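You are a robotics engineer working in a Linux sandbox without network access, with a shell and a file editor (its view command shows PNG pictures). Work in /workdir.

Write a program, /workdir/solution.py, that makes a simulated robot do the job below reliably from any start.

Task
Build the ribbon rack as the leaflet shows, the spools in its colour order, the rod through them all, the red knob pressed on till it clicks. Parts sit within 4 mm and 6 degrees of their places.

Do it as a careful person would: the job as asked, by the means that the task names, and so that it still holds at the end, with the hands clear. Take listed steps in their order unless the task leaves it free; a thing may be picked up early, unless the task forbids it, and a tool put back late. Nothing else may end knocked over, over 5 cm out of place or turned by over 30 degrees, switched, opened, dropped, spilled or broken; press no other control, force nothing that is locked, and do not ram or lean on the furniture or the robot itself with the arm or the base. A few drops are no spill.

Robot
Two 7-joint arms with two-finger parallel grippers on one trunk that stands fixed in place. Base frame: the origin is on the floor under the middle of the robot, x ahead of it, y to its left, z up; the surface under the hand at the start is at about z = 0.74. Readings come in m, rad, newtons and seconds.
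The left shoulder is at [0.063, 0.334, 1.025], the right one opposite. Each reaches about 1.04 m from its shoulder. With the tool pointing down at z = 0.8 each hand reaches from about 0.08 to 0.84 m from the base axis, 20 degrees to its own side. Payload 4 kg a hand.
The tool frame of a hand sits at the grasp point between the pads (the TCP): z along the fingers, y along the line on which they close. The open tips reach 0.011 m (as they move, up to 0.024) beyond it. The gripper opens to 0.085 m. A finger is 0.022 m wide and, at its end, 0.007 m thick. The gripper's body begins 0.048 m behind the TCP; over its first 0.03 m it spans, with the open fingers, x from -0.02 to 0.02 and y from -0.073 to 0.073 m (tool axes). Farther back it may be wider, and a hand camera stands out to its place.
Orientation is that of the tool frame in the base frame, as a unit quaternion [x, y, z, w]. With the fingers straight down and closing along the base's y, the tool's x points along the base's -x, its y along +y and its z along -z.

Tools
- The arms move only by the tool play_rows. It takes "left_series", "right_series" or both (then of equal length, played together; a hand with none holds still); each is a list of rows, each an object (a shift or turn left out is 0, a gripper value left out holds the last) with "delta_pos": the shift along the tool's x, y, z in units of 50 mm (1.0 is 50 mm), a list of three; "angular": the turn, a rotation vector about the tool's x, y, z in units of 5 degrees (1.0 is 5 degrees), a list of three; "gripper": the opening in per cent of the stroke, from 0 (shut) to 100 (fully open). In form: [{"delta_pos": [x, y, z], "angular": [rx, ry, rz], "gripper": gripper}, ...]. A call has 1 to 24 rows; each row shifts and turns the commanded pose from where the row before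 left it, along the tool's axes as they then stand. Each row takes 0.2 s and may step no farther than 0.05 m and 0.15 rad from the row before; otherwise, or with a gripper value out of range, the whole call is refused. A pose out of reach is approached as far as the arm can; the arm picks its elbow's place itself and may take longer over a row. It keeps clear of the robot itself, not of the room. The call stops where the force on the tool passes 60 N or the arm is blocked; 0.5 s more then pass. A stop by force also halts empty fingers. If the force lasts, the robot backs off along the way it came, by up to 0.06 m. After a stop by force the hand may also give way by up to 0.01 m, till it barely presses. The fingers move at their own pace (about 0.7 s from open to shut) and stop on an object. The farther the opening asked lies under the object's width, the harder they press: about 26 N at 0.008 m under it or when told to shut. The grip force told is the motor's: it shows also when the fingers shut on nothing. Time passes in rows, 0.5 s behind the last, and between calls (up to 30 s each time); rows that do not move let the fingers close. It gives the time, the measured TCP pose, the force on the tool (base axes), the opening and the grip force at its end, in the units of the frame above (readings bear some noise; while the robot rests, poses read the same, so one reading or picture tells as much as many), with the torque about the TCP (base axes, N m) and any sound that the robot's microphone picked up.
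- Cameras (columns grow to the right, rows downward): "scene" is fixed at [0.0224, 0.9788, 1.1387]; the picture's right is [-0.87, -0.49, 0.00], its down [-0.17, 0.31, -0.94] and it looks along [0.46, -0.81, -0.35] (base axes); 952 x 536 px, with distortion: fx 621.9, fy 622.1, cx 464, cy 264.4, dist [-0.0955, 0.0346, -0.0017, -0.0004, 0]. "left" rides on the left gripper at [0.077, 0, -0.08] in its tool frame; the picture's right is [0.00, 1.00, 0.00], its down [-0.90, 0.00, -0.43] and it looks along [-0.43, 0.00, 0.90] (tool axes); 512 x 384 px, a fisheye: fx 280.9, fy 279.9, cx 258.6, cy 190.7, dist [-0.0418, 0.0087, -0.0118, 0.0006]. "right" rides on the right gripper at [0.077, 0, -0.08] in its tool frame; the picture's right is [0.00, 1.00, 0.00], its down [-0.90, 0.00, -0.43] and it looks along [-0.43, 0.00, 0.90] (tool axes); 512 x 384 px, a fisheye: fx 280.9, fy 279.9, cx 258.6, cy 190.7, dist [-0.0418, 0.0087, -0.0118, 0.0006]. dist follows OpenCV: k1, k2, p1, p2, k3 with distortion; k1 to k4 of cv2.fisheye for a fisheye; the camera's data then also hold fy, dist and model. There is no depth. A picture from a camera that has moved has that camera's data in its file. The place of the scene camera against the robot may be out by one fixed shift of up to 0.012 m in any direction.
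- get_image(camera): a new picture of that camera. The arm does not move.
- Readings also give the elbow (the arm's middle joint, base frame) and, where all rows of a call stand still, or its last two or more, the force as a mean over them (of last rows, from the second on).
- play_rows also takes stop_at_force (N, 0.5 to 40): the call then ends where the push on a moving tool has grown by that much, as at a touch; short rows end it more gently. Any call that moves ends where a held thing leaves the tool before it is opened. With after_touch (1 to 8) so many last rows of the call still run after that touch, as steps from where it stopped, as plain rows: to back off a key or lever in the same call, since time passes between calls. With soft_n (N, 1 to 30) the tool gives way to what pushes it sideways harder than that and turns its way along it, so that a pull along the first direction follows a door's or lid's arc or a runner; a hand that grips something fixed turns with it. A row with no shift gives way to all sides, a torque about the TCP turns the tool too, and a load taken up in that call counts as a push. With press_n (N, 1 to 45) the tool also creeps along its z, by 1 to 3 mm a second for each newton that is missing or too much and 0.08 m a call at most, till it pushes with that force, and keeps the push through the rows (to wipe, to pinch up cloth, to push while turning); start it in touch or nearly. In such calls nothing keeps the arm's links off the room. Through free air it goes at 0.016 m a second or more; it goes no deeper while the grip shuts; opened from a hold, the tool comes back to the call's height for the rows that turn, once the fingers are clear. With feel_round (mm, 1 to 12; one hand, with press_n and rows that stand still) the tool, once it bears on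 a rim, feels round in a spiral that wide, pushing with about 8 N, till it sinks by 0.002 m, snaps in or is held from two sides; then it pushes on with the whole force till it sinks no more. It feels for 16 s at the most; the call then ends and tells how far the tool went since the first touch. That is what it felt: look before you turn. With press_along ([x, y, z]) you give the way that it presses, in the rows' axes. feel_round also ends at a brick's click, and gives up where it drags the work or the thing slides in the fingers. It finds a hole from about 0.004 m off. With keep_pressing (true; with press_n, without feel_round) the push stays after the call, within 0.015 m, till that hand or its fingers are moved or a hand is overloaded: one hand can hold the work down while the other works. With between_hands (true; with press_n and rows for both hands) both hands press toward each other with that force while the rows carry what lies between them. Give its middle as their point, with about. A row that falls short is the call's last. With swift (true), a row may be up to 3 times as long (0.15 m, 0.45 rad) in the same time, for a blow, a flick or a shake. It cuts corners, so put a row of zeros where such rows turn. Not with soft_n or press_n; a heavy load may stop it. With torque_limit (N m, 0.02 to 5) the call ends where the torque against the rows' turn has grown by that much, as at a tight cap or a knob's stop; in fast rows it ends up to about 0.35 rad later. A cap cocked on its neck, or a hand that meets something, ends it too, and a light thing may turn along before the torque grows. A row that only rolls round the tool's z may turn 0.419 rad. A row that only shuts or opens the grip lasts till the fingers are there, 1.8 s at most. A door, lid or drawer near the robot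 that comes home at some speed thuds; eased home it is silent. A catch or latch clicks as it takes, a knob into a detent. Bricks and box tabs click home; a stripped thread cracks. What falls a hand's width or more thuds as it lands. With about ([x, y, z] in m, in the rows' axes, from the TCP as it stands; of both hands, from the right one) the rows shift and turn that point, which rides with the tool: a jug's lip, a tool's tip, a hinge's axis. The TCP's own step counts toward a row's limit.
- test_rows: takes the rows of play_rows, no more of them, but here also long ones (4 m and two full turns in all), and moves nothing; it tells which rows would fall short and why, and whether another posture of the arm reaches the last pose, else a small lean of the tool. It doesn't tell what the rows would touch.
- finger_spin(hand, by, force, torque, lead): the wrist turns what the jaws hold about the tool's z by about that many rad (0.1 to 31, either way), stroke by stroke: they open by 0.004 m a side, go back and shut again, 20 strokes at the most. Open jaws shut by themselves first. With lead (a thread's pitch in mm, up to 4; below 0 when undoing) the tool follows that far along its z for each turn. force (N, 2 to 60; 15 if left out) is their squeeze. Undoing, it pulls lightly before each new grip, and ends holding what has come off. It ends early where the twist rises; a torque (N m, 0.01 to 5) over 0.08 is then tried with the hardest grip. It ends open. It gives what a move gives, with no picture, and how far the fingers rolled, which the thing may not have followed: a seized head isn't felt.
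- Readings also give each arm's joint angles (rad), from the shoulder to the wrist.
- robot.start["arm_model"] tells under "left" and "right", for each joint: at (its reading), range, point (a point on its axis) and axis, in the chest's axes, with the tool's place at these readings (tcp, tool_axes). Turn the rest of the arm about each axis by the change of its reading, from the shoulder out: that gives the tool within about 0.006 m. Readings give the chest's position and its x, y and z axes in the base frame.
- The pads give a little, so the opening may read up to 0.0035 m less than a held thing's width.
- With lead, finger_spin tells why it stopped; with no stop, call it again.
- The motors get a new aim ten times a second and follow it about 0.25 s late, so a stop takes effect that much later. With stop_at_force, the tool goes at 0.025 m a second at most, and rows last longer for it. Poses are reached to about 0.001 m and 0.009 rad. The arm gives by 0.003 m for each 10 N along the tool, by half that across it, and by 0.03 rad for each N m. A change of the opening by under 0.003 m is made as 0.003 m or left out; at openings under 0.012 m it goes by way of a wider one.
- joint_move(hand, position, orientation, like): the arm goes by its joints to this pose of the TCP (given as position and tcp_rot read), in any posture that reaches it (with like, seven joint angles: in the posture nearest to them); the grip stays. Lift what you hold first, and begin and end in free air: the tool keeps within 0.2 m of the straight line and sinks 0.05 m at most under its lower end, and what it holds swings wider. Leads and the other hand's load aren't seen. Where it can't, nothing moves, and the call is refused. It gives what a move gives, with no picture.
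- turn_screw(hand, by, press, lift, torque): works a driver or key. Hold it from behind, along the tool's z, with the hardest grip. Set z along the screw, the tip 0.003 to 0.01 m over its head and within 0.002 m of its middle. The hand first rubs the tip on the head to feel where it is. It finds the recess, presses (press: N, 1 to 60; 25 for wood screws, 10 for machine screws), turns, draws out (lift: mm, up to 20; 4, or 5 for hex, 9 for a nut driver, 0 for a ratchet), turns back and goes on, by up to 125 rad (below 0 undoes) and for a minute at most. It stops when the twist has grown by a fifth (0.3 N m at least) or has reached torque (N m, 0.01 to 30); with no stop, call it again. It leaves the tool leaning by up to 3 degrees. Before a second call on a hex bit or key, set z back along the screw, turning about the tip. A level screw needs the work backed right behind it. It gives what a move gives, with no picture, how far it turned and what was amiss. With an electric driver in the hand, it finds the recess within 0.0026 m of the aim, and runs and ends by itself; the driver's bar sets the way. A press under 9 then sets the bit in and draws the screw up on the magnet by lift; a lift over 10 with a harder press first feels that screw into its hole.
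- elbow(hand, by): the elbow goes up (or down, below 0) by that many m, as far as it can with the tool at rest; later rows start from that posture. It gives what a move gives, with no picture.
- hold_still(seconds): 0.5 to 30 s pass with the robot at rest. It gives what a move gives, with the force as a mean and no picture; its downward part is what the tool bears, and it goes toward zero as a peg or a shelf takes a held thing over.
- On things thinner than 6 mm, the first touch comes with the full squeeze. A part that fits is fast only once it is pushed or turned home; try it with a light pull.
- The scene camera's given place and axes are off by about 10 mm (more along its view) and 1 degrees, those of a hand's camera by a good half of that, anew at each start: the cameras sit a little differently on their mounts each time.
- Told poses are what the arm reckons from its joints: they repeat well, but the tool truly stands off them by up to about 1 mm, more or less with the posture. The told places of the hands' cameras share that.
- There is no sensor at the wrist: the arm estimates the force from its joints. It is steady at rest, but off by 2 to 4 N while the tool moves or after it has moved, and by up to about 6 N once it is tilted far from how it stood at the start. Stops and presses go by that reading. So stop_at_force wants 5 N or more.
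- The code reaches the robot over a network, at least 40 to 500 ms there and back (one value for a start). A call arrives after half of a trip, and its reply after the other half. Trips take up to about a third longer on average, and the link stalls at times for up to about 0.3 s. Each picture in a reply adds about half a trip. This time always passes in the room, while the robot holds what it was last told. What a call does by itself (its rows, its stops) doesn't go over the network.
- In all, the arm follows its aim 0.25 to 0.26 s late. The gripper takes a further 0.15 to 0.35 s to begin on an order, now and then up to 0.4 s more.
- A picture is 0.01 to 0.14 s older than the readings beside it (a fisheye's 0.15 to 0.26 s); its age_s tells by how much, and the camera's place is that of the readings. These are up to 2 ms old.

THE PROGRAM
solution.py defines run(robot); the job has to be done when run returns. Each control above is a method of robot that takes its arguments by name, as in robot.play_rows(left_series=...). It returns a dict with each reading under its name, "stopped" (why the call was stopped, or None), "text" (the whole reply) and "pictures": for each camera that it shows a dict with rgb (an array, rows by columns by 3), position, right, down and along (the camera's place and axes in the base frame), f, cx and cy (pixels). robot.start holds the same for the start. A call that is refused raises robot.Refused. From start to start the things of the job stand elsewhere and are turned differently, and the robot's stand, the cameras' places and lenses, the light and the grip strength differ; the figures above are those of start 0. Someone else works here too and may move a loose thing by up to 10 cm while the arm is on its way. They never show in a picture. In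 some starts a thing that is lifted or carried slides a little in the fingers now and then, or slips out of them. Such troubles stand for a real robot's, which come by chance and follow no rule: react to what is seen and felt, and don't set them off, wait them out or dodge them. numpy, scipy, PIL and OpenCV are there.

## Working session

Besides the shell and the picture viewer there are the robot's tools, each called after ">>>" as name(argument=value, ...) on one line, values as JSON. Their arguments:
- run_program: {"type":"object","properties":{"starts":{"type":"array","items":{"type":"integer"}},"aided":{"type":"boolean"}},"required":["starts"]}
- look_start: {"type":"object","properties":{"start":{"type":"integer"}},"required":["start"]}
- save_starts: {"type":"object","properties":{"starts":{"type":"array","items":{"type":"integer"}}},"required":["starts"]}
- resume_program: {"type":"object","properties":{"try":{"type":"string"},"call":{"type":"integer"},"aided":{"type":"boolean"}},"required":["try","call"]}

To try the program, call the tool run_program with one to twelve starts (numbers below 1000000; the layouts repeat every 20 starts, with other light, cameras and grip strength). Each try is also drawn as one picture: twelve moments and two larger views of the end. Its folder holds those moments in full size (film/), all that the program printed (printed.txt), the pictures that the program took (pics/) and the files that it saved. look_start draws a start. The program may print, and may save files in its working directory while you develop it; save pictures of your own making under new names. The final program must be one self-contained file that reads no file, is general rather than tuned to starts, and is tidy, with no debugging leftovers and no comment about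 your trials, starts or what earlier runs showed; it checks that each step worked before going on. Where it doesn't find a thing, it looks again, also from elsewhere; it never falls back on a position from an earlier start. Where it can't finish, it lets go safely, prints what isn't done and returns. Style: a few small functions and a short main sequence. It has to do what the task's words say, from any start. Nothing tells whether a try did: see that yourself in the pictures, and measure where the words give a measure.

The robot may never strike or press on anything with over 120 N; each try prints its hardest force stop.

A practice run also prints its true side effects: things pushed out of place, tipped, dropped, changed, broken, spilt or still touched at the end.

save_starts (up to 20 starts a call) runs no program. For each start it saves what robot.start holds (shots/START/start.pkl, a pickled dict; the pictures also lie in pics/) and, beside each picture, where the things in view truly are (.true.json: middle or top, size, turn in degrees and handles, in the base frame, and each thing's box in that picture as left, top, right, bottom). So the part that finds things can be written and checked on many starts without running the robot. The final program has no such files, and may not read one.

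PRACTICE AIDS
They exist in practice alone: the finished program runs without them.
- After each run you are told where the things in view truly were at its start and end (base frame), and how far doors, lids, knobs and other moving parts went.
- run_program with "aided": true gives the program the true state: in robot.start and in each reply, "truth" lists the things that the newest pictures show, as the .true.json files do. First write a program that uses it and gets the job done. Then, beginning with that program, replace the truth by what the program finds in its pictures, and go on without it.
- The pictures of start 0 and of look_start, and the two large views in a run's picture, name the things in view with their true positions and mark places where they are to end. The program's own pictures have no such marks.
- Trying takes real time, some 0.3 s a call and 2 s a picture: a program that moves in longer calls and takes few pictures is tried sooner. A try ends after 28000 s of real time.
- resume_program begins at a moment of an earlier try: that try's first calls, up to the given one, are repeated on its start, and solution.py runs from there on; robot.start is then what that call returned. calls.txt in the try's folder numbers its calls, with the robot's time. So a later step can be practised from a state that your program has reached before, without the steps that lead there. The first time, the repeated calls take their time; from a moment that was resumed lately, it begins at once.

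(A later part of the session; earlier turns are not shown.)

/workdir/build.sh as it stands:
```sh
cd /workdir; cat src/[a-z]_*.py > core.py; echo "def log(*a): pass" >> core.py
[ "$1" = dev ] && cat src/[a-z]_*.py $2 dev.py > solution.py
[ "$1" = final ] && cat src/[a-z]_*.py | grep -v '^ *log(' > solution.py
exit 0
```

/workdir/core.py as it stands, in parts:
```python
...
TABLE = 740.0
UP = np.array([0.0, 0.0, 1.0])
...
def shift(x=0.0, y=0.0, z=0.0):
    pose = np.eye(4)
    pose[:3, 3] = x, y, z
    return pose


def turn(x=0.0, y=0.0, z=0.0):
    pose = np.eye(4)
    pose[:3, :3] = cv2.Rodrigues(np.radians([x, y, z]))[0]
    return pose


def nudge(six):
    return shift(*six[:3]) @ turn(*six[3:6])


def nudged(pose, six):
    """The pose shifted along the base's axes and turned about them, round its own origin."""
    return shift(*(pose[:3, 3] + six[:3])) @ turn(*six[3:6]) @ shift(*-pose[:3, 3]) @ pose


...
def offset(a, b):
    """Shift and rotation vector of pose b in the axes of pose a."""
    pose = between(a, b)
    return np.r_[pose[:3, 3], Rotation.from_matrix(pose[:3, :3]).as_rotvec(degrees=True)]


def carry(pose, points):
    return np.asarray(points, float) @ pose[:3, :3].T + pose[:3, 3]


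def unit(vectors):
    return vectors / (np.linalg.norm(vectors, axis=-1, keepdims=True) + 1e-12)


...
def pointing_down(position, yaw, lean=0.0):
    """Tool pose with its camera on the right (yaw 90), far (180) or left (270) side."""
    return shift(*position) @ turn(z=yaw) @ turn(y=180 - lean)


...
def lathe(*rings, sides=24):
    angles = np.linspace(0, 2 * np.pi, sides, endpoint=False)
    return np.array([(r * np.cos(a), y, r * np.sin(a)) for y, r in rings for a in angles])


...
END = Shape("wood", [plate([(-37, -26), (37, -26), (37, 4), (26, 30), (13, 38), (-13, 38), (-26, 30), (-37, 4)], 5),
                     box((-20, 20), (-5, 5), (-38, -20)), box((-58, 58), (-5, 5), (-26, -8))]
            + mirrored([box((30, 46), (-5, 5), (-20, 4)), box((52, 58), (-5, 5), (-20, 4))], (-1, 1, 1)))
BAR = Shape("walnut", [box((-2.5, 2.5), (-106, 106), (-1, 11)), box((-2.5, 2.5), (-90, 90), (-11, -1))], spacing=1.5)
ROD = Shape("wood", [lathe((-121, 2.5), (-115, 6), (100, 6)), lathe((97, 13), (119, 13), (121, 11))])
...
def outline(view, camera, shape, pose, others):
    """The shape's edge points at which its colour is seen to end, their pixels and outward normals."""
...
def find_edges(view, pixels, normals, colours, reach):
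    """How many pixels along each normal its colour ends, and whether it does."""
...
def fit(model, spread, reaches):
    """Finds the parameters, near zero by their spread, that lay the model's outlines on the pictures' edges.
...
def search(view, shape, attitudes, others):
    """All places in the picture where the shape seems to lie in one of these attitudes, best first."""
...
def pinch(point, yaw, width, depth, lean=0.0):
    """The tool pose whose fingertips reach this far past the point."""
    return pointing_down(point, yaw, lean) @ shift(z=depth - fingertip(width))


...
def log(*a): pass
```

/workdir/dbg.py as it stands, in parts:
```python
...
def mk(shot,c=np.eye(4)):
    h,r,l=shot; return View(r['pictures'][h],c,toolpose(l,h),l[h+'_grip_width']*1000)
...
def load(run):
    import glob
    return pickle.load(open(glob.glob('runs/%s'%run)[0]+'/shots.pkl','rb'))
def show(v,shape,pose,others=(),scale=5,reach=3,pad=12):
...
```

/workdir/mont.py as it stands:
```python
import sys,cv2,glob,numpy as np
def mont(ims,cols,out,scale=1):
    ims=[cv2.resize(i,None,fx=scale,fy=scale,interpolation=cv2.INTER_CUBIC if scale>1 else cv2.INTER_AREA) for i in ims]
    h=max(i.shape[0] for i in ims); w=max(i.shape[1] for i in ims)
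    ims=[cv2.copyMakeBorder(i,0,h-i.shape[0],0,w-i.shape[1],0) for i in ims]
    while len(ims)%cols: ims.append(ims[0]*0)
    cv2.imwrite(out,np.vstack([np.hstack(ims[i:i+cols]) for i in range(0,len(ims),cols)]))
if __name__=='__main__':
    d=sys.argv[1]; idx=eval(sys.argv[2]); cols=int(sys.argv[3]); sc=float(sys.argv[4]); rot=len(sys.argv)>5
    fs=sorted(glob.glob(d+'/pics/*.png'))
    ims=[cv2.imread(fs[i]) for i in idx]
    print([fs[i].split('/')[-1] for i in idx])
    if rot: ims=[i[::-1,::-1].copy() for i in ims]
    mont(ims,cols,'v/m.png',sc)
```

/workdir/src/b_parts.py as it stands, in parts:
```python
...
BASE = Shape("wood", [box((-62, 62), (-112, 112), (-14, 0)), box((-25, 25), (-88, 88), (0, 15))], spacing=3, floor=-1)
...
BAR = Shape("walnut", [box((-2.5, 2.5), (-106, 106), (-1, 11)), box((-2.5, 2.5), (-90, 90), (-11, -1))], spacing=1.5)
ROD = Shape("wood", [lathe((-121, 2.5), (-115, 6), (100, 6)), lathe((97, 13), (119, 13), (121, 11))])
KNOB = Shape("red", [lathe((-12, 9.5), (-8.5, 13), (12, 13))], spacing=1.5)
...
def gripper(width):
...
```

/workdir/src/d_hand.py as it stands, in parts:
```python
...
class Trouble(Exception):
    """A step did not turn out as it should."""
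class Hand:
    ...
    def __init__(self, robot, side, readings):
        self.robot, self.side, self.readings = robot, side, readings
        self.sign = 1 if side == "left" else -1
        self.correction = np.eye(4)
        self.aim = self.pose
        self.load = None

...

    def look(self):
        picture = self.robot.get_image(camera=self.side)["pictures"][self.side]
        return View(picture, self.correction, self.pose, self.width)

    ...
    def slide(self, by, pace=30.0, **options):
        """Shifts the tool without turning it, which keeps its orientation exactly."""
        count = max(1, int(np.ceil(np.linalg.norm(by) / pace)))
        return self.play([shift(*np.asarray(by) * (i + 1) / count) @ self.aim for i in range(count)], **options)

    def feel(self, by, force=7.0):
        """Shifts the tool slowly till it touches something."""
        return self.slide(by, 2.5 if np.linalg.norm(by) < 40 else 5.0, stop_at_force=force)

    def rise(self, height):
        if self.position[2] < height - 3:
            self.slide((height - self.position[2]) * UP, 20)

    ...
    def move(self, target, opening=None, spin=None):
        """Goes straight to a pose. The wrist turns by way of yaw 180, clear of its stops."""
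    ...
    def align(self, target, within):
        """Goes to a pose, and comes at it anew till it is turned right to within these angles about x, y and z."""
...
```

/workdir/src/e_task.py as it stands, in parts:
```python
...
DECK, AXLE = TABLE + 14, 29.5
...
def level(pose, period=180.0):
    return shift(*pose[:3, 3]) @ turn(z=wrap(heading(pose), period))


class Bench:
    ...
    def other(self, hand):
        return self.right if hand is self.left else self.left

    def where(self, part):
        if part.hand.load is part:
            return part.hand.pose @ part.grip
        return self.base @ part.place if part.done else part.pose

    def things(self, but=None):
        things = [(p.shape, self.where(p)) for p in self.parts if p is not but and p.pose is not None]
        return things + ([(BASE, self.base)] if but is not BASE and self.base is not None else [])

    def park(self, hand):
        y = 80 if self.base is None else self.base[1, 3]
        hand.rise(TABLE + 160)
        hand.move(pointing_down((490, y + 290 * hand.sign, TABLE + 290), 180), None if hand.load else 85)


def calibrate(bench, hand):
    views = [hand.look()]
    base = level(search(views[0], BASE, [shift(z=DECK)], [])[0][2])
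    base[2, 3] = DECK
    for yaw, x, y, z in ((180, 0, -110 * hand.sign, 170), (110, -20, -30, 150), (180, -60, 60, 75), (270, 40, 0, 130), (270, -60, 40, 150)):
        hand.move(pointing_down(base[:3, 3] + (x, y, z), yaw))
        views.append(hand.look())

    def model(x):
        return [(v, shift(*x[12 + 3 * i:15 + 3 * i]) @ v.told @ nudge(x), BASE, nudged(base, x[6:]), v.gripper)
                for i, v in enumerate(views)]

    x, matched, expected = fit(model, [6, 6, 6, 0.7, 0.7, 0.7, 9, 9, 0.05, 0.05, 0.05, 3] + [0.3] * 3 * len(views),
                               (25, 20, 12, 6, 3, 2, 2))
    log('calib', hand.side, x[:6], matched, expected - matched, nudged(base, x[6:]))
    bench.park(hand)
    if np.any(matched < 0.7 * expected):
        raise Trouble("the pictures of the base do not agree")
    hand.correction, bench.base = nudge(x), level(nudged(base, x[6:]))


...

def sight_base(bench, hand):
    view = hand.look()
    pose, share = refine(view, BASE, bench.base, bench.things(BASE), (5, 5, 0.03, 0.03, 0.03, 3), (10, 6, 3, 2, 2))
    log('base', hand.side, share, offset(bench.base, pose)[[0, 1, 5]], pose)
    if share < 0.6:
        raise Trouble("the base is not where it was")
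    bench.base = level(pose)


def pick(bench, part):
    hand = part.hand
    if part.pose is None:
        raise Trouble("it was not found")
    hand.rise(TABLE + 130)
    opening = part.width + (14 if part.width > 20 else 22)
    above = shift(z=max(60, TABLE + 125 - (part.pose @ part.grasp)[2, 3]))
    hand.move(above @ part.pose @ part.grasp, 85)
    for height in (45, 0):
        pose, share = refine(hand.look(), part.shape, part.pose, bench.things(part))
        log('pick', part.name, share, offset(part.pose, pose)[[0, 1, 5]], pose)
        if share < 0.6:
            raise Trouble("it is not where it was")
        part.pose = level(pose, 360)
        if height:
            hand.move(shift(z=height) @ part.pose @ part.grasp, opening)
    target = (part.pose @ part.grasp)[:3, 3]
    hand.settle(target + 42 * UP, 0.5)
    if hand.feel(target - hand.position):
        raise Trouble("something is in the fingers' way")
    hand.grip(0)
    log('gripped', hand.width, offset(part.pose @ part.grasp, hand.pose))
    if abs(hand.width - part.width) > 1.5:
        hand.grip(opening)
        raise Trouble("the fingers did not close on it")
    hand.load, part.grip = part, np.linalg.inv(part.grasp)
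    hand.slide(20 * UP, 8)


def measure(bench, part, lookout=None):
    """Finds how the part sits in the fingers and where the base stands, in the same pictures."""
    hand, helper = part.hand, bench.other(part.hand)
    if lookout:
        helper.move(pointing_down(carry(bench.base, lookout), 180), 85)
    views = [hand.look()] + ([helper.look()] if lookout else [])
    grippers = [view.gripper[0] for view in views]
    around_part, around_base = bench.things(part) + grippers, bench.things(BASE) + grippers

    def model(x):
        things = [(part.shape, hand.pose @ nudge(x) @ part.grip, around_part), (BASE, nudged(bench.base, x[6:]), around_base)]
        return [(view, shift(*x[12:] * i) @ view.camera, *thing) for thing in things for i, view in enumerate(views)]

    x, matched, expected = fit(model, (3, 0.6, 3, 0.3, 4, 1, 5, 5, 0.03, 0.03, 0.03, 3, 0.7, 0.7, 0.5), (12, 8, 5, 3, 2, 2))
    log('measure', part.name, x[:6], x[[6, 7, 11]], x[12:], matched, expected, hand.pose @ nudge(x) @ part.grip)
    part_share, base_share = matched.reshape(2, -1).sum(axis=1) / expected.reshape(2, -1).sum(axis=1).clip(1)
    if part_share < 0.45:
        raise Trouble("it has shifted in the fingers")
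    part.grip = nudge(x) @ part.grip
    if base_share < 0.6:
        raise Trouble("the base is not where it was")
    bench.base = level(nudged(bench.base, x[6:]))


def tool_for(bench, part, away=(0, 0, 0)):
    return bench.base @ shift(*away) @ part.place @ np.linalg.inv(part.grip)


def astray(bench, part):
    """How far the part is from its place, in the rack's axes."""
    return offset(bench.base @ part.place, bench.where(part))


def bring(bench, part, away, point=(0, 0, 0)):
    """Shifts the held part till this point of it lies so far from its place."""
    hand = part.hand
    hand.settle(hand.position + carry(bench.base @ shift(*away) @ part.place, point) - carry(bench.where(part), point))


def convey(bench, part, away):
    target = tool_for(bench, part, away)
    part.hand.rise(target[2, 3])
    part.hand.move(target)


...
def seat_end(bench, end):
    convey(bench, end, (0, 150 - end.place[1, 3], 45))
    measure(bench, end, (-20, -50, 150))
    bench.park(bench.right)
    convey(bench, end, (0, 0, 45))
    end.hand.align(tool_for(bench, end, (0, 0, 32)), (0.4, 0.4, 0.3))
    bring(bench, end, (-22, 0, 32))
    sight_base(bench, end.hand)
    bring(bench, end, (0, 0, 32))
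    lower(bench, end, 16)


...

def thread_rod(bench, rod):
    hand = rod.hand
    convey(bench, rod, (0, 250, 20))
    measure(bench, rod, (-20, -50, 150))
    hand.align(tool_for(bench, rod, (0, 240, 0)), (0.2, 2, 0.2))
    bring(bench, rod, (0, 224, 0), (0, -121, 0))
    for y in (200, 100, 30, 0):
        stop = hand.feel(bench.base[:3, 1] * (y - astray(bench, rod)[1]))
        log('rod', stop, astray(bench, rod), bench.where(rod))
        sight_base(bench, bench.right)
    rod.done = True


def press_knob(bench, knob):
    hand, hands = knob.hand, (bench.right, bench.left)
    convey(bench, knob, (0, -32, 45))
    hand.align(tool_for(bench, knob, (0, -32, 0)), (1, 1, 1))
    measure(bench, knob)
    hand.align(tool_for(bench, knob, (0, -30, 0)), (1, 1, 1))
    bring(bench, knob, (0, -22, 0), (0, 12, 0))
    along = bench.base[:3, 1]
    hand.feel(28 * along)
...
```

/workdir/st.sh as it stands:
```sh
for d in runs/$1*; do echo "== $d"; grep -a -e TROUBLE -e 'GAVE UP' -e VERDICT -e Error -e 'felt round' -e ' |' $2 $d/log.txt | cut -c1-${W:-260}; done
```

```bash
cd /workdir && for k in 0 3 6; do head -4 runs/010_start$k/trace.txt | cut -c1-330; done; for k in 1 4 5; do grep -a -e 'measure rod' -e ' rod [TF]' -e 'base right' runs/010_start$k/log.txt | head -7 | cut -c1-220; done; sed -n 340,349p runs/010_start1/trace.txt | cut -c1-200; python - <<'EOF'
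import pickle
for k in range(20):
    s=pickle.load(open('/workdir/shots/%d/start.pkl'%k,'rb')); print(k,s['left_position'],s['left_joint angles'][6],s['right_position'],s['right_joint angles'][6])
EOF
```

```text
1 t5.3 r [489.9 -210 1060.3] [1.0, 0.002, -0.003, -0.001] F[-1.3, 1.8, -1.4] w0.0853  
2 t10.7 l [489.5 369.7 1061.3] [1.0, 0.0, -0.001, -0.001] F[-0.9, 0.2, -0.9] w0.0853  
3 picture p0 right
4 t16.0 r [434.7 266.1 930.2] [1.0, 0.001, 0.001, -0.001] F[-0.5, 0.8, -0.7] w0.0853  ['right hand out of reach, approached as far as the arm can: row 14 (row 14: joint 4 at its end (1 is at the shoulder); short by 0.033 m and 0.0 rad)']
1 t5.3 r [490 -209.5 1060.8] [1.0, -0.001, 0.002, -0.001] F[0.1, -2.6, -0.4] w0.0853  
2 t10.7 l [490.1 369.6 1060.3] [1.0, 0.0, 0.001, 0.002] F[0.0, 0.9, 1.2] w0.0853  
3 picture p0 right
4 t14.9 r [532.1 182.6 952.5] [1.0, -0.003, 0.001, -0.002] F[1.3, -2.0, 0.2] w0.0853  ['right hand out of reach, approached as far as the arm can: row 11 (row 11: joint 4 at its end (1 is at the shoulder); short by 0.031 m and 0.0 rad)']
1 t5.3 r [490.4 -209.9 1059] [1.0, -0.001, -0.001, 0.0] F[-0.7, -0.6, -0.2] w0.0853  
2 t10.7 l [490.3 370.5 1059.8] [1.0, 0.002, 0.001, 0.001] F[-1.4, -0.7, -0.2] w0.0853  
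3 picture p0 right
4 t14.8 r [548.4 177.8 928.4] [1.0, 0.0, 0.001, -0.002] F[0.1, -0.2, -0.6] w0.0853  ['right hand out of reach, approached as far as the arm can: row 11 (row 11: joint 4 at its end (1 is at the shoulder); short by 0.021 m and 0.0 rad)']
#340 p63 measure rod [0.85 -0.12 -0.22 0 -1.67 -0.17] [-0.45 0.12 0.18] [0.04 -0.05 -0.01] [34 75 0 77] [49 85 0 84] <552.4 324.9 805.4 h-1.05>{spool rod [552, 326, 802] y165.0 t90}
#345 p63 rod False [-0.36 200.84 0.23 0.18 0.07 0.14] <548.6 275.5 783.7 h-1.06>{spool rod [549, 276, 781] y119.0 t92}
#346 p64 base right 0.83 [-0.31 -0 0.17] <544.4 70.7 754.0 h-1.02>{ribbon ra [545, 57, 754] y-91.0 t0}
#347 p64 rod False [0.69 99.78 1.56 0.02 0.09 0.12] <546.9 174.4 785.1 h-0.90>{spool rod [547, 175, 782] y121.0 t92}
#348 p65 base right 0.35 [-0.64 -11.45 4.86] <543.6 59.2 754.0 h3.84>{rack end [545, 49, 780] y-86.0 t6}
#354 p68 measure rod [0.16 -0.04 -0.15 0 -0.03 -0.06] [-0.62 -9.92 4.94] [0.32 0.18 -0.07] [44 52 0 36] [55 89 0 116] <548.4 325.3 803.8 h-0.99>{spool rod [548, 326, 800] y120.0 t92}
#360 p71 measure rod [-0.07 0.01 -0.04 0 -0.01 0.05] [-0.95 -8.67 4.88] [0.29 0.14 -0.06] [48 53 0 36] [56 91 0 116] <548.5 324.5 803.2 h-1.04>{spool rod [548, 325, 800] y120.0 t92}
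#335 p63 measure rod [0.64 0.02 0.35 0 -1.23 0.04] [-1.28 -0.18 0.18] [-0.1 -0.08 -0.01] [51 57 0 72] [61 97 0 77] <466.8 315.6 806.6 h2.60>{spool rod [467, 317, 804] y-2.0 t90}
#338 p63 rod False [0.22 201.07 -0.7 -0.21 -0.18 0.02] <466.0 265.2 782.8 h2.59>{spool rod [466, 267, 781] y68.0 t91}
#339 p64 base right 0.81 [0.1 0 0.1] <475.1 60.4 754.0 h2.67>{ribbon ra [477, 48, 754] y-87.0 t0}
#340 p64 rod False [0.95 99.77 0.46 -0.14 -0.25 0.01] <471.2 164.1 784.0 h2.68>{spool rod [471, 166, 782] y69.0 t91}
#341 p65 base right 0.42 [0.63 0 0.21] <475.7 60.4 754.0 h2.88>{rack end [479, 40, 780] y-87.0 t6}
#347 p68 measure rod [-0.13 -0.08 -0.51 0 -0.24 -0.18] [0.68 0.03 0.24] [-0.08 -0.06 -0.01] [51 60 0 35] [68 106 0 85] <463.2 313.6 804.4 h2.76>{spool rod [463, 315, 801] y69.0 t91}
#353 p71 measure rod [0.27 -0.11 0.22 0.01 0.12 -0.08] [0.9 0.05 0.18] [0.07 -0.01 -0.02] [46 60 0 36] [69 105 0 85] <463.7 313.9 804.1 h2.84>{spool rod [463, 315, 801] y68.0 t91}
#327 p63 measure rod [1.04 -0.37 -0.14 0.01 -1.35 -0.59] [0.65 -0.4 0.21] [-0.23 -0.08 -0] [44 71 0 79] [65 90 0 84] <511.7 325.1 805.0 h-3.20>{spool rod [511, 324, 802] y-174.0 t90}
#336 p63 rod False [0.63 199.99 0.24 -0.08 0.24 -0.14] <508.8 273.6 783.7 h-3.44>{spool rod [508, 273, 781] y116.0 t91}
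#337 p64 base right 0.81 [0.05 0 0.15] <496.5 70.0 754.0 h-3.15>{ribbon ra [494, 54, 754] y-93.0 t0}
#338 p64 rod False [1.5 99.16 0.11 -0.17 0.3 -0.46] <503.7 172.9 783.6 h-3.61>{spool rod [503, 172, 783] y-178.0 t90}
#339 p65 base right 0.13 [2.6 -0.07 -1.66] <499.1 69.8 754.0 h-4.81>{rack end [496, 71, 780] y-86.0 t0}
#345 p68 measure rod [-1.85 0.31 0.18 -0 3.76 0.87] [0.46 0.04 7.58] [0.57 -0.03 -0.09] [80 13 0 43] [84 108 0 82] <509.1 324.0 796.3 h-3.83>{spool rod [510, 324, 801] y117.0 t91}
#351 p71 measure rod [-0.48 0.03 -1.43 0 4.23 0.14] [-0.55 3.66 7.51] [-0.02 0.13 0.11] [68 9 0 43] [72 108 0 80] <510.7 325.2 795.9 h-3.04>{spool rod [511, 324, 808] y-109.0 t87}
340 picture p63 right
341 t476.5 l [552.5 430.8 797.3] [0.71, 0.695, -0.082, 0.081] F[-0.1, 1.4, 0.4] w0.0256  
342 t477.6 l [551 413.8 798] [0.71, 0.695, -0.082, 0.08] F[-0.2, 2.4, -0.5] w0.0256  
343 t478.6 l [551.1 414.3 797.8] [0.71, 0.695, -0.082, 0.08] F[-0.3, 2.3, -0.5] w0.0256  
344 t479.6 l [551.2 414.3 797.9] [0.71, 0.695, -0.082, 0.08] F[-0.2, 2.2, -0.5] w0.0256  
345 t482.3 l [550.9 391.3 798.1] [0.71, 0.695, -0.082, 0.08] F[1.1, 2.8, 0.2] w0.0256 {'stop_at_force': 7.0} 
346 picture p64 right
347 t487.8 l [548.9 290.3 799.1] [0.709, 0.696, -0.083, 0.081] F[-0.5, 3.7, 0.4] w0.0256 {'stop_at_force': 7.0} 
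348 picture p65 right
349 t490.0 l [549 290 879.3] [0.71, 0.695, -0.082, 0.08] F[-0.9, 0.2, -2.2] w0.0256  
0 [0.5035, 0.3983, 0.9894] -2.419 [0.4472, -0.1075, 1.0854] 2.447
1 [0.5131, 0.1797, 1.0425] 2.564 [0.4222, -0.1826, 1.0833] 2.461
2 [0.442, 0.1266, 1.046] 2.4 [0.4748, -0.2651, 1.0214] 2.347
3 [0.4786, 0.2575, 1.0009] 2.447 [0.5283, -0.1265, 1.0013] 2.443
4 [0.4327, 0.1562, 1.0666] 2.445 [0.4754, -0.264, 1.0758] 2.482
5 [0.5064, 0.1966, 1.0147] 2.604 [0.4773, -0.2614, 1.0649] 2.449
6 [0.5232, 0.1495, 0.9925] 2.531 [0.495, -0.2245, 1.0152] 2.424
7 [0.5144, 0.1761, 1.0388] 2.36 [0.4707, -0.2713, 1.0744] 2.48
8 [0.5159, 0.1709, 1.0222] 2.531 [0.4761, -0.2609, 0.9966] 2.393
9 [0.4539, 0.076, 1.0694] 2.456 [0.5461, -0.3439, 1.0138] -2.73
10 [0.4255, 0.1747, 1.0682] 2.564 [0.4369, -0.143, 1.0714] 2.475
11 [0.4357, 0.148, 1.066] 2.505 [0.4636, -0.2842, 1.0662] 2.459
12 [0.4973, 0.2199, 1.0432] 2.66 [0.4439, -0.1193, 1.0819] 2.517
13 [0.5091, 0.189, 0.9821] 2.498 [0.4225, -0.1823, 1.0649] 2.536
14 [0.4403, 0.1323, 1.0589] 2.508 [0.4692, -0.2745, 1.0066] 2.318
15 [0.419, 0.1889, 1.0734] 2.683 [0.4269, -0.1706, 1.0819] 2.52
16 [0.4547, 0.0699, 1.0856] 2.447 [0.502, -0.3317, 1.0209] -2.66
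17 [0.4458, 0.1125, 1.066] 2.508 [0.4583, -0.2924, 1.0833] 2.508
18 [0.5288, 0.1237, 0.9864] 2.475 [0.4508, -0.3043, 1.0404] 2.388
19 [0.4459, 0.1119, 1.0714] 2.47 [0.4277, -0.1693, 1.064] 2.506
```

```bash
cd /workdir
cat >> dbg.py <<'EOF'
def corr(run):
    import re
    out={}
    for l in open('runs/%s/log.txt'%run):
        m=re.search(r'calib (\w+) \[([^\]]*)\]',l)
        if m: out[m.group(1)]=nudge([float(a) for a in m.group(2).split()])
    return out
def entries(run,pat):
    import re
    for l in open('runs/%s/log.txt'%run):
        if pat in l:
            m=re.search(r'<([-\d.]+) ([-\d.]+) ([-\d.]+) h([-\d.]+)>',l); a=[float(x) for x in m.groups()] if m else [0]*4
            yield int(l.split()[1][1:]),shift(*a[:3])@turn(z=a[3]),l
class Run:
    def __init__(s,run): s.S=load(run); s.C=corr(run); s.run=run
    def v(s,i): return mk(s.S[i],s.C.get(s.S[i][0],np.eye(4)))
    def e(s,pat): return list(entries(s.run,pat))
    def truth(s,i): return s.S[i][1].get('truth')
EOF
cat > t6.py <<'EOF'
from dbg import *
ims=[]
for run in ('010_start1','010_start4','010_start5'):
    R=Run(run)
    for pat,sh in (('pick rod',ROD),('pick near bar',BAR),('pick left end',END)):
      for i,P,l in R.e(pat):
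        v=R.v(i); Q,px,n,cs=outline(v,v.camera,sh,P,v.gripper); w,g=find_edges(v,px,n,cs,3)
        mm=w*np.linalg.norm(carry(P,Q)-v.camera[:3,3],axis=1)/280
        print(run,pat,i,'%.2f'%np.median(mm[g&(Q[:,1]<95)]),'%.2f'%np.median(mm[g&(Q[:,1]>95)]) if sh is ROD else '')
    i,P,l=R.e('pick rod')[1]; ims.append(show(R.v(i),ROD,P,scale=3))
    i,P,l=R.e('measure rod')[0]; v=R.v(i-1); G=v.tool@np.linalg.inv(pinch((0, 113, 0), 270, 26, 9, 15)); ims.append(show(v,ROD,G,scale=3))
    if run[-1]=='1': cv2.imwrite('v/a.png',show(R.v(i),ROD,G,v.gripper,scale=8,pad=30))
mont(ims,6,'v/m.png',1); mont([cv2.imread('v/m.png'),cv2.imread('v/a.png')],1,'v/m.png')
EOF
python t6.py
```

```text
010_start1 pick rod 60 -0.64 -0.25
010_start1 pick rod 61 -0.49 -0.07
010_start1 pick near bar 55 0.07 
010_start1 pick near bar 56 0.04 
010_start1 pick left end 20 -0.06 
010_start1 pick left end 21 -0.06 
010_start4 pick rod 60 -0.84 -0.18
010_start4 pick rod 61 -0.49 -0.13
010_start4 pick near bar 55 0.33 
010_start4 pick near bar 56 0.03 
010_start4 pick left end 20 -0.06 
010_start4 pick left end 21 -0.16 
010_start5 pick rod 60 -0.48 -0.23
010_start5 pick rod 61 -0.44 -0.05
010_start5 pick near bar 55 0.01 
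010_start5 pick near bar 56 0.10 
010_start5 pick left end 20 -0.10 
010_start5 pick left end 21 -0.07 
```

View /workdir/v/m.png

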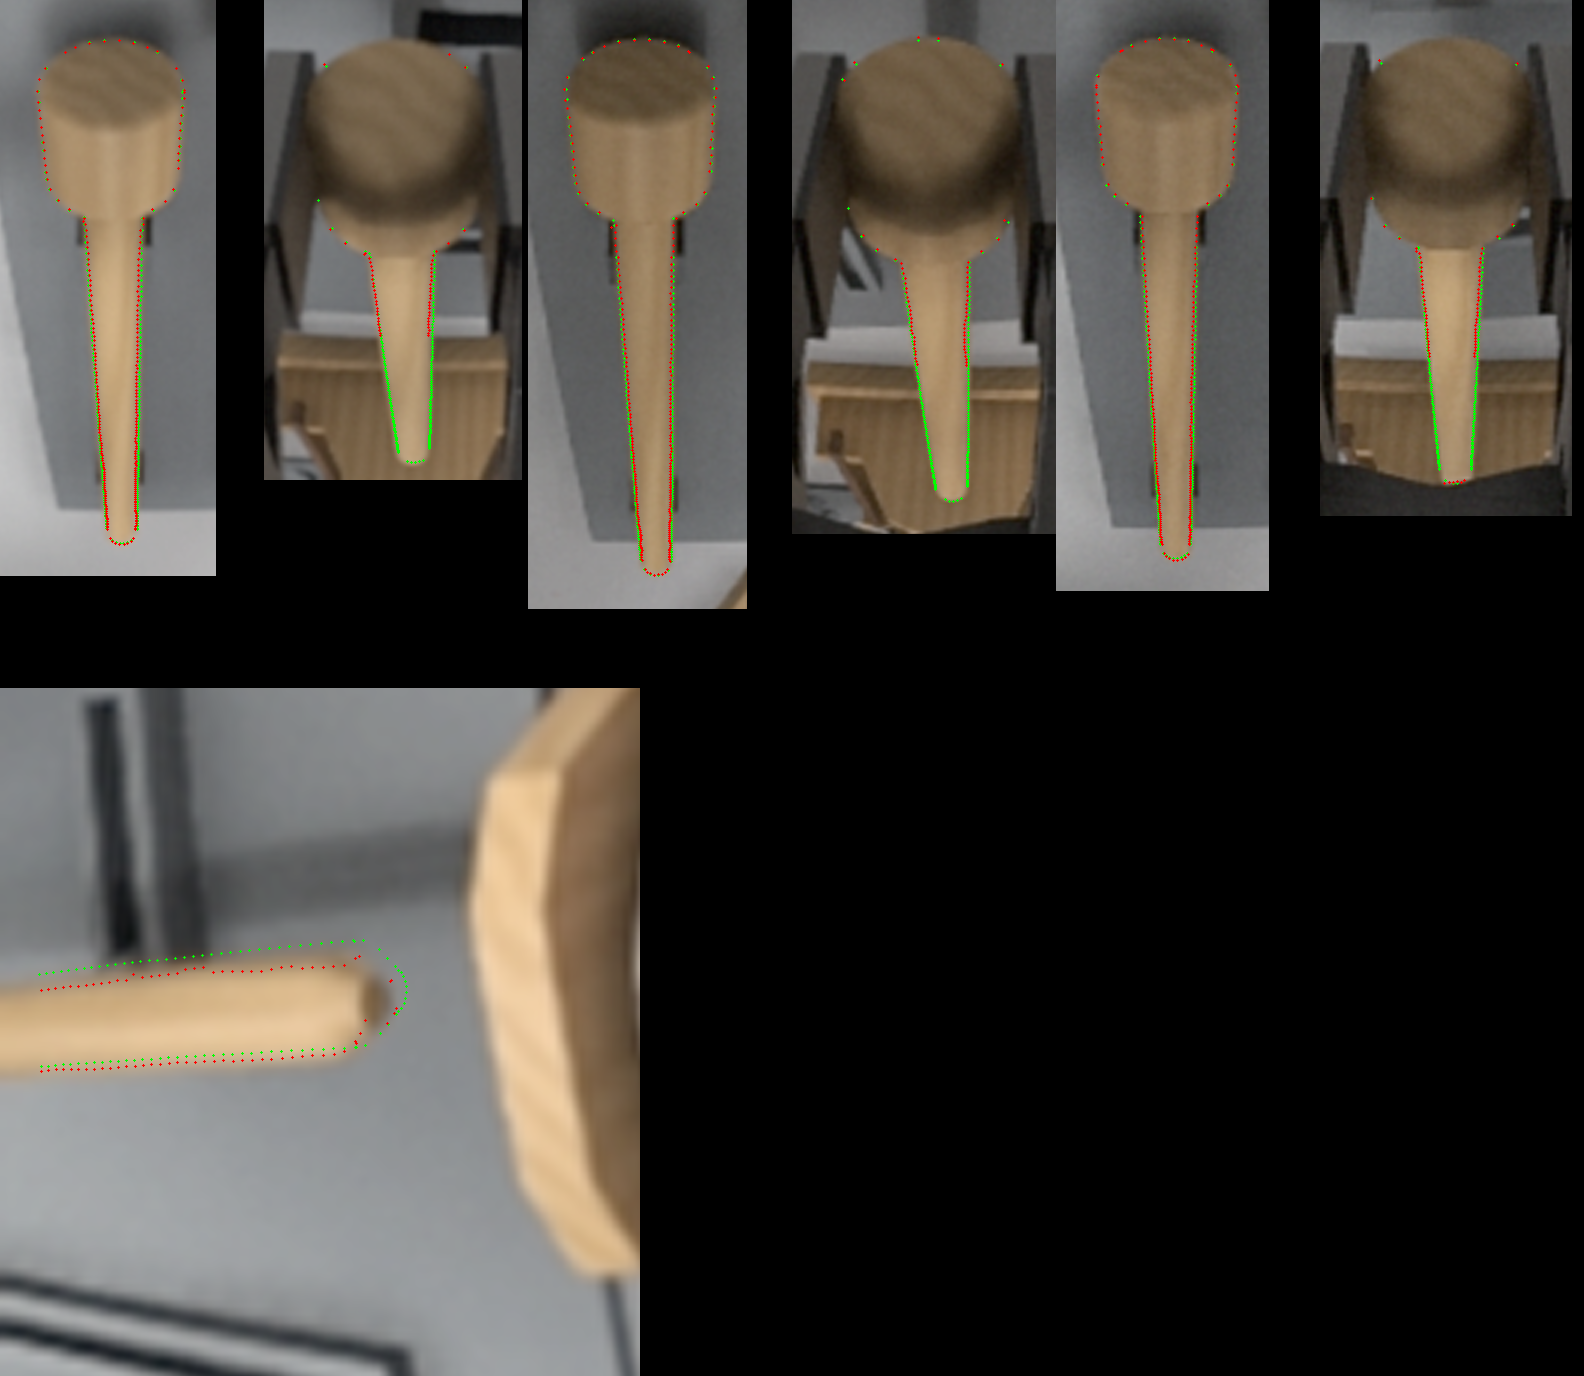

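```bash
cd /workdir && python - <<'EOF'
s=open('src/b_parts.py').read()
s=s.replace("lathe((-121, 2.5), (-115, 6), (100, 6))","lathe((-121, 2.7), (-116.5, 5.5), (100, 5.5))")
open('src/b_parts.py','w').write(s)

s=open('src/d_hand.py').read()
s=s.replace('''    def look(self):''','''    def span(self, pose):
        """How far from the shoulder the wrist would be with the tool at this pose."""
        return np.linalg.norm(carry(pose, (0, 0, -310)) - self.shoulder)

    def eased(self, pose):
        """The pose, leant as far as it takes for the arm to reach it with ease."""
        across = unit(np.cross(pose[:3, 3] - self.shoulder, UP))
        for _ in range(20):
            pose = nudged(pose, np.r_[0, 0, 0, 2 * across * np.sign(self.span(pose) - np.clip(self.span(pose), 290, 700))])
        return pose

    def look(self):''').replace('''        self.correction = np.eye(4)
''','''        self.shoulder = np.array([62.0, 334.0 * self.sign, 1025.0])
        self.correction = np.eye(4)
''')
open('src/d_hand.py','w').write(s)

s=open('src/e_task.py').read()
s=s.replace("pinch((0, 113, 0), 270, 26, 9, 15)","pinch((0, 113, 0), 270, 26, 10, 20)")
s=s.replace('''        hand.rise(TABLE + 160)
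        hand.move(pointing_down((490, y + 290 * hand.sign, TABLE + 290), 180), None if hand.load else 85)
''','''        target = hand.eased(pointing_down((490, y + 290 * hand.sign, TABLE + 290), 180))
        if np.linalg.norm(offset(target, hand.pose)) > 15:
            hand.rise(TABLE + 160)
            hand.move(target, None if hand.load else 85)

    def rack(self):
        return [(BASE, np.eye(4))] + [(p.shape, p.place) for p in self.parts if p.done]

    def rack_model(self, view, camera, base, colour=None):
        rack = [(shape, base @ place) for shape, place in self.rack()]
        around = [(p.shape, self.where(p)) for p in self.parts if p.pose is not None and not p.done]
        around += [(gripper(round(hand.width)), hand.pose) for hand in (self.left, self.right)] + view.gripper
        return [(view, camera, *piece, rack[:i] + rack[i + 1:] + around)
                for i, piece in enumerate(rack) if colour in (None, piece[0].colour)]
''')
s=s.replace("(180, 0, -110 * hand.sign, 170)","(180, 0, -70 * hand.sign, 170)").replace("(180, -60, 60, 75)","(180, -60, 50 * hand.sign, 75)")
s=s.replace("hand.move(pointing_down(base[:3, 3] + (x, y, z), yaw))","hand.move(hand.eased(pointing_down(base[:3, 3] + (x, y, z), yaw)))")
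s=s.replace('''    base[2, 3] = DECK
''','''    base[2, 3] = DECK
    bench.base = base
    bench.park(bench.other(hand))
''')
a=s.index('def sight_base');b=s.index('def pick')
s=s[:a]+'''def sight_base(bench, hand):
    """Finds the rack anew. Returns how far it has moved."""
    view = hand.look()
    x, matched, expected = fit(lambda x: bench.rack_model(view, view.camera, nudged(bench.base, x)),
                               (10, 10, 0.03, 0.03, 0.03, 3), (25, 12, 6, 3, 2, 2))
    log('base', hand.side, matched.sum(), expected.sum(), x[[0, 1, 5]], nudged(bench.base, x))
    if matched.sum() < 0.5 * expected.sum():
        raise Trouble("the base is not where it was")
    bench.base = level(nudged(bench.base, x))
    return np.linalg.norm(x[:2])


'''+s[b:]
a=s.index('def measure');b=s.index('def tool_for')
s=s[:a]+'''def measure(bench, part, *lookouts):
    """Finds how the part sits in the fingers and where the base stands, in the same pictures."""
    hand, helper = part.hand, bench.other(part.hand)
    views = [hand.look()]
    for lookout in lookouts:
        helper.move(helper.eased(pointing_down(carry(bench.base, lookout), 180)), 85)
        views.append(helper.look())
    around, tool = bench.things(part) + views[0].gripper, hand.pose

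    def model(x):
        cameras = [shift(*x[12 + 3 * i:15 + 3 * i]) @ view.camera for i, view in enumerate(views)]
        return ([(v, c, part.shape, tool @ nudge(x) @ part.grip, around + v.gripper) for v, c in zip(views, cameras)]
                + [e for v, c in zip(views, cameras) for e in bench.rack_model(v, c, nudged(bench.base, x[6:]), "wood")])

    spread = [3, 0.6, 3, 0.3, 4, 1, 5, 5, 0.03, 0.03, 0.03, 3, 0, 0, 0] + [0.7, 0.7, 0.5] * len(lookouts)
    x, matched, expected = fit(model, spread, (12, 8, 5, 3, 2, 2))
    log('measure', part.name, x[:6], x[[6, 7, 11]], matched, expected, hand.pose @ nudge(x) @ part.grip)
    part_share, base_share = np.add.reduceat(matched, [0, len(views)]) / np.add.reduceat(expected, [0, len(views)]).clip(1)
    if part_share < 0.45:
        raise Trouble("it has shifted in the fingers")
    part.grip = nudge(x) @ part.grip
    if base_share < 0.5:
        raise Trouble("the base is not where it was")
    bench.base = level(nudged(bench.base, x[6:]))


'''+s[b:]
a=s.index('def thread_rod');b=s.index('def press_knob')
s=s[:a]+'''def thread_rod(bench, rod):
    hand = rod.hand
    convey(bench, rod, (0, 250, 20))
    measure(bench, rod, (45, -30, 110), (-100, -30, 130))
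    hand.align(tool_for(bench, rod, (0, 240, 0)), (0.2, 2, 0.2))
    bring(bench, rod, (0, 224, 0), (0, -121, 0))
    sight_base(bench, bench.right)
    try:
        for y in (204, 180, 150, 120, 90, 60, 35, 14, 0):
            stop = hand.feel(bench.base[:3, 1] * (y - astray(bench, rod)[1]))
            log('rod', stop, astray(bench, rod), bench.where(rod))
            if sight_base(bench, bench.right) > 5:
                raise Trouble("it does not go through")
    except Trouble:
        hand.slide(bench.where(rod)[:3, 1] * (240 - astray(bench, rod)[1]), 8)
        raise
    rod.done = True


'''+s[b:]
s=s.replace('''    hand.rise(TABLE + 130)
    opening''','''    if part in bench.spools:
        grasps = [pinch((0, 0, 0), 270, 58, 12, lean) for lean in (0, -10, -20, -30)]
        part.grasp = next(g for g in grasps if hand.span(shift(z=70) @ bench.base @ part.place @ g) < 715)
    hand.rise(TABLE + 130)
    opening''')
s=s.replace("    convey(bench, end, (0, 150","    bench.park(bench.right)\n    convey(bench, end, (0, 150")
open('src/e_task.py','w').write(s)
EOF
sh build.sh dev; python -c "import solution"
```

```text
(no output)
```

>>> run_program(starts=[0,3,6,7], aided=true)

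```text
start 0: the program ran to its end; ended at 607 s after 441 calls; force stops 0; side effects: none; picture: runs/011_start0/film.png
truly, at the start (base frame, m): ribbon rack base middle [0.428, 0.185, 0.754], turned -97.0 degrees; rack end middle [0.475, 0.55, 0.784], turned -86.0 degrees; guide bar middle [0.386, 0.494, 0.757], turned -86.0 degrees; rack end middle [0.482, 0.45, 0.784], turned -86.0 degrees; guide bar middle [0.343, 0.491, 0.757], turned -86.0 degrees; pink ribbon spool middle [0.362, -0.092, 0.775], turned 176.0 degrees; orange ribbon spool middle [0.466, -0.039, 0.775], turned 176.0 degrees; yellow ribbon spool middle [0.458, -0.158, 0.775], turned 176.0 degrees; green ribbon spool middle [0.366, -0.032, 0.775], turned 176.0 degrees; blue ribbon spool middle [0.354, -0.211, 0.775], turned 176.0 degrees; purple ribbon spool middle [0.462, -0.098, 0.775], turned 176.0 degrees; spool rod middle [0.295, 0.487, 0.764], turned -100.0 degrees; red end knob middle [0.299, -0.057, 0.765], turned 86.0 degrees; rack parts board middle [0.406, 0.495, 0.75], turned -86.0 degrees; white ribbon spool middle [0.358, -0.151, 0.775], turned 176.0 degrees; ribbon rack leaflet middle [0.726, 0.182, 0.873], turned -98.0 degrees
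truly, at the end (base frame, m): ribbon rack base middle [0.428, 0.181, 0.754], turned -96.0 degrees; rack end middle [0.437, 0.276, 0.78], turned -96.0 degrees; guide bar middle [0.477, 0.176, 0.773], turned -96.0 degrees; rack end middle [0.418, 0.086, 0.78], turned -96.0 degrees; guide bar middle [0.379, 0.186, 0.773], turned -96.0 degrees; pink ribbon spool middle [0.436, 0.253, 0.783], turned 174.0 degrees; orange ribbon spool middle [0.433, 0.224, 0.783], turned 175.0 degrees; yellow ribbon spool middle [0.43, 0.196, 0.783], turned 174.0 degrees; green ribbon spool middle [0.427, 0.167, 0.783], turned 174.0 degrees; blue ribbon spool middle [0.425, 0.138, 0.783], turned 174.0 degrees; purple ribbon spool middle [0.422, 0.109, 0.783], turned 174.0 degrees; spool rod middle [0.427, 0.186, 0.783], turned -6.0 degrees; red end knob middle [0.416, 0.067, 0.783], turned -5.0 degrees; white ribbon spool middle [0.357, -0.151, 0.775], turned 176.0 degrees; rack parts board middle [0.405, 0.495, 0.75], turned -86.0 degrees; ribbon spool board middle [0.389, -0.123, 0.75], turned -94.0 degrees

start 3: the program ran to its end; ended at 570 s after 391 calls; force stops 0; side effects: rack bar0 on the floor; rack end1 on the floor; rack bar1 on the floor; rack green on the floor; rack pink on the floor; rack blue on the floor; picture: runs/011_start3/film.png
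truly, at the start (base frame, m): ribbon rack base middle [0.538, 0.176, 0.754], turned -89.0 degrees; rack end middle [0.572, 0.504, 0.784], turned -90.0 degrees; guide bar middle [0.48, 0.454, 0.757], turned -90.0 degrees; rack end middle [0.572, 0.404, 0.784], turned -90.0 degrees; guide bar middle [0.436, 0.454, 0.757], turned -90.0 degrees; pink ribbon spool middle [0.452, -0.13, 0.775], turned -165.0 degrees; orange ribbon spool middle [0.533, -0.046, 0.775], turned -165.0 degrees; yellow ribbon spool middle [0.564, -0.162, 0.775], turned -165.0 degrees; green ribbon spool middle [0.436, -0.072, 0.775], turned -165.0 degrees; blue ribbon spool middle [0.483, -0.246, 0.775], turned -165.0 degrees; purple ribbon spool middle [0.549, -0.104, 0.775], turned -165.0 degrees; spool rod middle [0.388, 0.454, 0.764], turned -104.0 degrees; red end knob middle [0.381, -0.118, 0.765], turned 106.0 degrees; white ribbon spool middle [0.468, -0.188, 0.775], turned -165.0 degrees; ribbon spool board middle [0.488, -0.152, 0.75], turned -75.0 degrees; rack parts board middle [0.5, 0.454, 0.75], turned -90.0 degrees
truly, at the end (base frame, m): ribbon rack base middle [0.538, 0.178, 0.754], turned -89.0 degrees; rack end middle [0.423, 0.47, 0.988], turned -180.0 degrees; guide bar middle [0.175, 0.243, 0.056], turned 6.0 degrees; guide bar middle [0.162, 0.424, 0.012], turned 4.0 degrees; pink ribbon spool middle [0.225, 0.468, 0.836], turned 0.0 degrees; orange ribbon spool middle [0.206, 0.469, 0.795], turned 1.0 degrees; yellow ribbon spool middle [0.177, 0.47, 0.606], turned -17.0 degrees; spool rod middle [0.383, 0.47, 0.979], turned 1.0 degrees; red end knob middle [0.493, -0.11, 1.01], turned 177.0 degrees; white ribbon spool middle [0.466, -0.188, 0.775], turned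 15.0 degrees; rack parts board middle [0.499, 0.454, 0.75], turned -90.0 degrees; ribbon spool board middle [0.488, -0.151, 0.75], turned -75.0 degrees

start 6: the program ran to its end; ended at 628 s after 431 calls; force stops 0; side effects: rack end1 on the floor; rack blue on the floor; rack purple on the floor; rack rod is still touched; rack knob is still touched; picture: runs/011_start6/film.png
truly, at the start (base frame, m): ribbon rack base middle [0.546, 0.075, 0.754], turned -99.0 degrees; rack end middle [0.567, 0.421, 0.784], turned -88.0 degrees; guide bar middle [0.477, 0.368, 0.757], turned -88.0 degrees; rack end middle [0.571, 0.321, 0.784], turned -88.0 degrees; guide bar middle [0.433, 0.367, 0.757], turned -88.0 degrees; pink ribbon spool middle [0.461, -0.19, 0.775], turned 166.0 degrees; orange ribbon spool middle [0.572, -0.156, 0.775], turned 166.0 degrees; yellow ribbon spool middle [0.543, -0.272, 0.775], turned 166.0 degrees; green ribbon spool middle [0.475, -0.132, 0.775], turned 166.0 degrees; blue ribbon spool middle [0.432, -0.306, 0.775], turned 166.0 degrees; purple ribbon spool middle [0.558, -0.214, 0.775], turned 166.0 degrees; spool rod middle [0.385, 0.365, 0.764], turned -102.0 degrees; red end knob middle [0.404, -0.145, 0.765], turned 77.0 degrees; white ribbon spool middle [0.446, -0.248, 0.775], turned 166.0 degrees; ribbon spool board middle [0.482, -0.226, 0.75], turned -104.0 degrees; ribbon rack leaflet middle [0.8, 0.061, 0.873], turned -85.0 degrees
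truly, at the end (base frame, m): ribbon rack base middle [0.469, 0.059, 0.754], turned -100.0 degrees; rack end middle [0.463, 0.349, 1.002], turned 180.0 degrees; guide bar middle [0.344, 0.304, 0.748], turned -142.0 degrees; guide bar middle [0.34, 0.397, 0.757], turned -179.0 degrees; pink ribbon spool middle [0.446, 0.348, 0.998], turned 9.0 degrees; orange ribbon spool middle [0.418, 0.348, 0.987], turned 9.0 degrees; yellow ribbon spool middle [0.387, 0.347, 0.976], turned 17.0 degrees; green ribbon spool middle [0.365, 0.348, 0.968], turned 9.0 degrees; blue ribbon spool middle [0.206, 0.346, 0.346], turned 4.0 degrees; spool rod middle [0.384, 0.348, 0.978], turned 9.0 degrees; red end knob middle [0.494, -0.232, 1.011], turned 180.0 degrees; white ribbon spool middle [0.447, -0.248, 0.775], turned 166.0 degrees; ribbon spool board middle [0.482, -0.226, 0.75], turned -104.0 degrees; rack parts board middle [0.495, 0.369, 0.75], turned -88.0 degrees

start 7: the program ran to its end; ended at 498 s after 421 calls; force stops 0; side effects: rack rod is still touched; picture: runs/011_start7/film.png
truly, at the start (base frame, m): ribbon rack base middle [0.545, 0.06, 0.754], turned -71.0 degrees; rack end middle [0.576, 0.438, 0.784], turned -87.0 degrees; guide bar middle [0.487, 0.384, 0.757], turned -87.0 degrees; rack end middle [0.581, 0.338, 0.784], turned -87.0 degrees; guide bar middle [0.443, 0.382, 0.757], turned -87.0 degrees; pink ribbon spool middle [0.457, -0.206, 0.775], turned -177.0 degrees; orange ribbon spool middle [0.554, -0.141, 0.775], turned -177.0 degrees; yellow ribbon spool middle [0.56, -0.261, 0.775], turned -177.0 degrees; green ribbon spool middle [0.454, -0.146, 0.775], turned -177.0 degrees; blue ribbon spool middle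 [0.463, -0.326, 0.775], turned -177.0 degrees; purple ribbon spool middle [0.557, -0.201, 0.775], turned -177.0 degrees; spool rod middle [0.395, 0.379, 0.764], turned -102.0 degrees; red end knob middle [0.39, -0.179, 0.765], turned 93.0 degrees; white ribbon spool middle [0.46, -0.266, 0.775], turned -177.0 degrees; ribbon spool board middle [0.488, -0.235, 0.75], turned -87.0 degrees; rack parts board middle [0.507, 0.385, 0.75], turned -87.0 degrees
truly, at the end (base frame, m): ribbon rack base middle [0.553, 0.039, 0.754], turned -71.0 degrees; rack end middle [0.523, 0.13, 0.78], turned -71.0 degrees; guide bar middle [0.6, 0.054, 0.773], turned -71.0 degrees; rack end middle [0.584, -0.052, 0.78], turned -71.0 degrees; guide bar middle [0.507, 0.022, 0.773], turned -71.0 degrees; pink ribbon spool middle [0.53, 0.109, 0.783], turned -161.0 degrees; orange ribbon spool middle [0.54, 0.081, 0.783], turned -161.0 degrees; yellow ribbon spool middle [0.548, 0.054, 0.783], turned -161.0 degrees; green ribbon spool middle [0.557, 0.025, 0.783], turned 19.0 degrees; blue ribbon spool middle [0.567, -0.002, 0.783], turned 19.0 degrees; purple ribbon spool middle [0.577, -0.028, 0.783], turned -161.0 degrees; spool rod middle [0.382, 0.331, 0.981], turned -15.0 degrees; red end knob middle [0.391, -0.179, 0.765], turned 88.0 degrees; white ribbon spool middle [0.46, -0.266, 0.775], turned -177.0 degrees; ribbon spool board middle [0.488, -0.235, 0.75], turned -87.0 degrees; rack parts board middle [0.51, 0.385, 0.75], turned -87.0 degrees
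```

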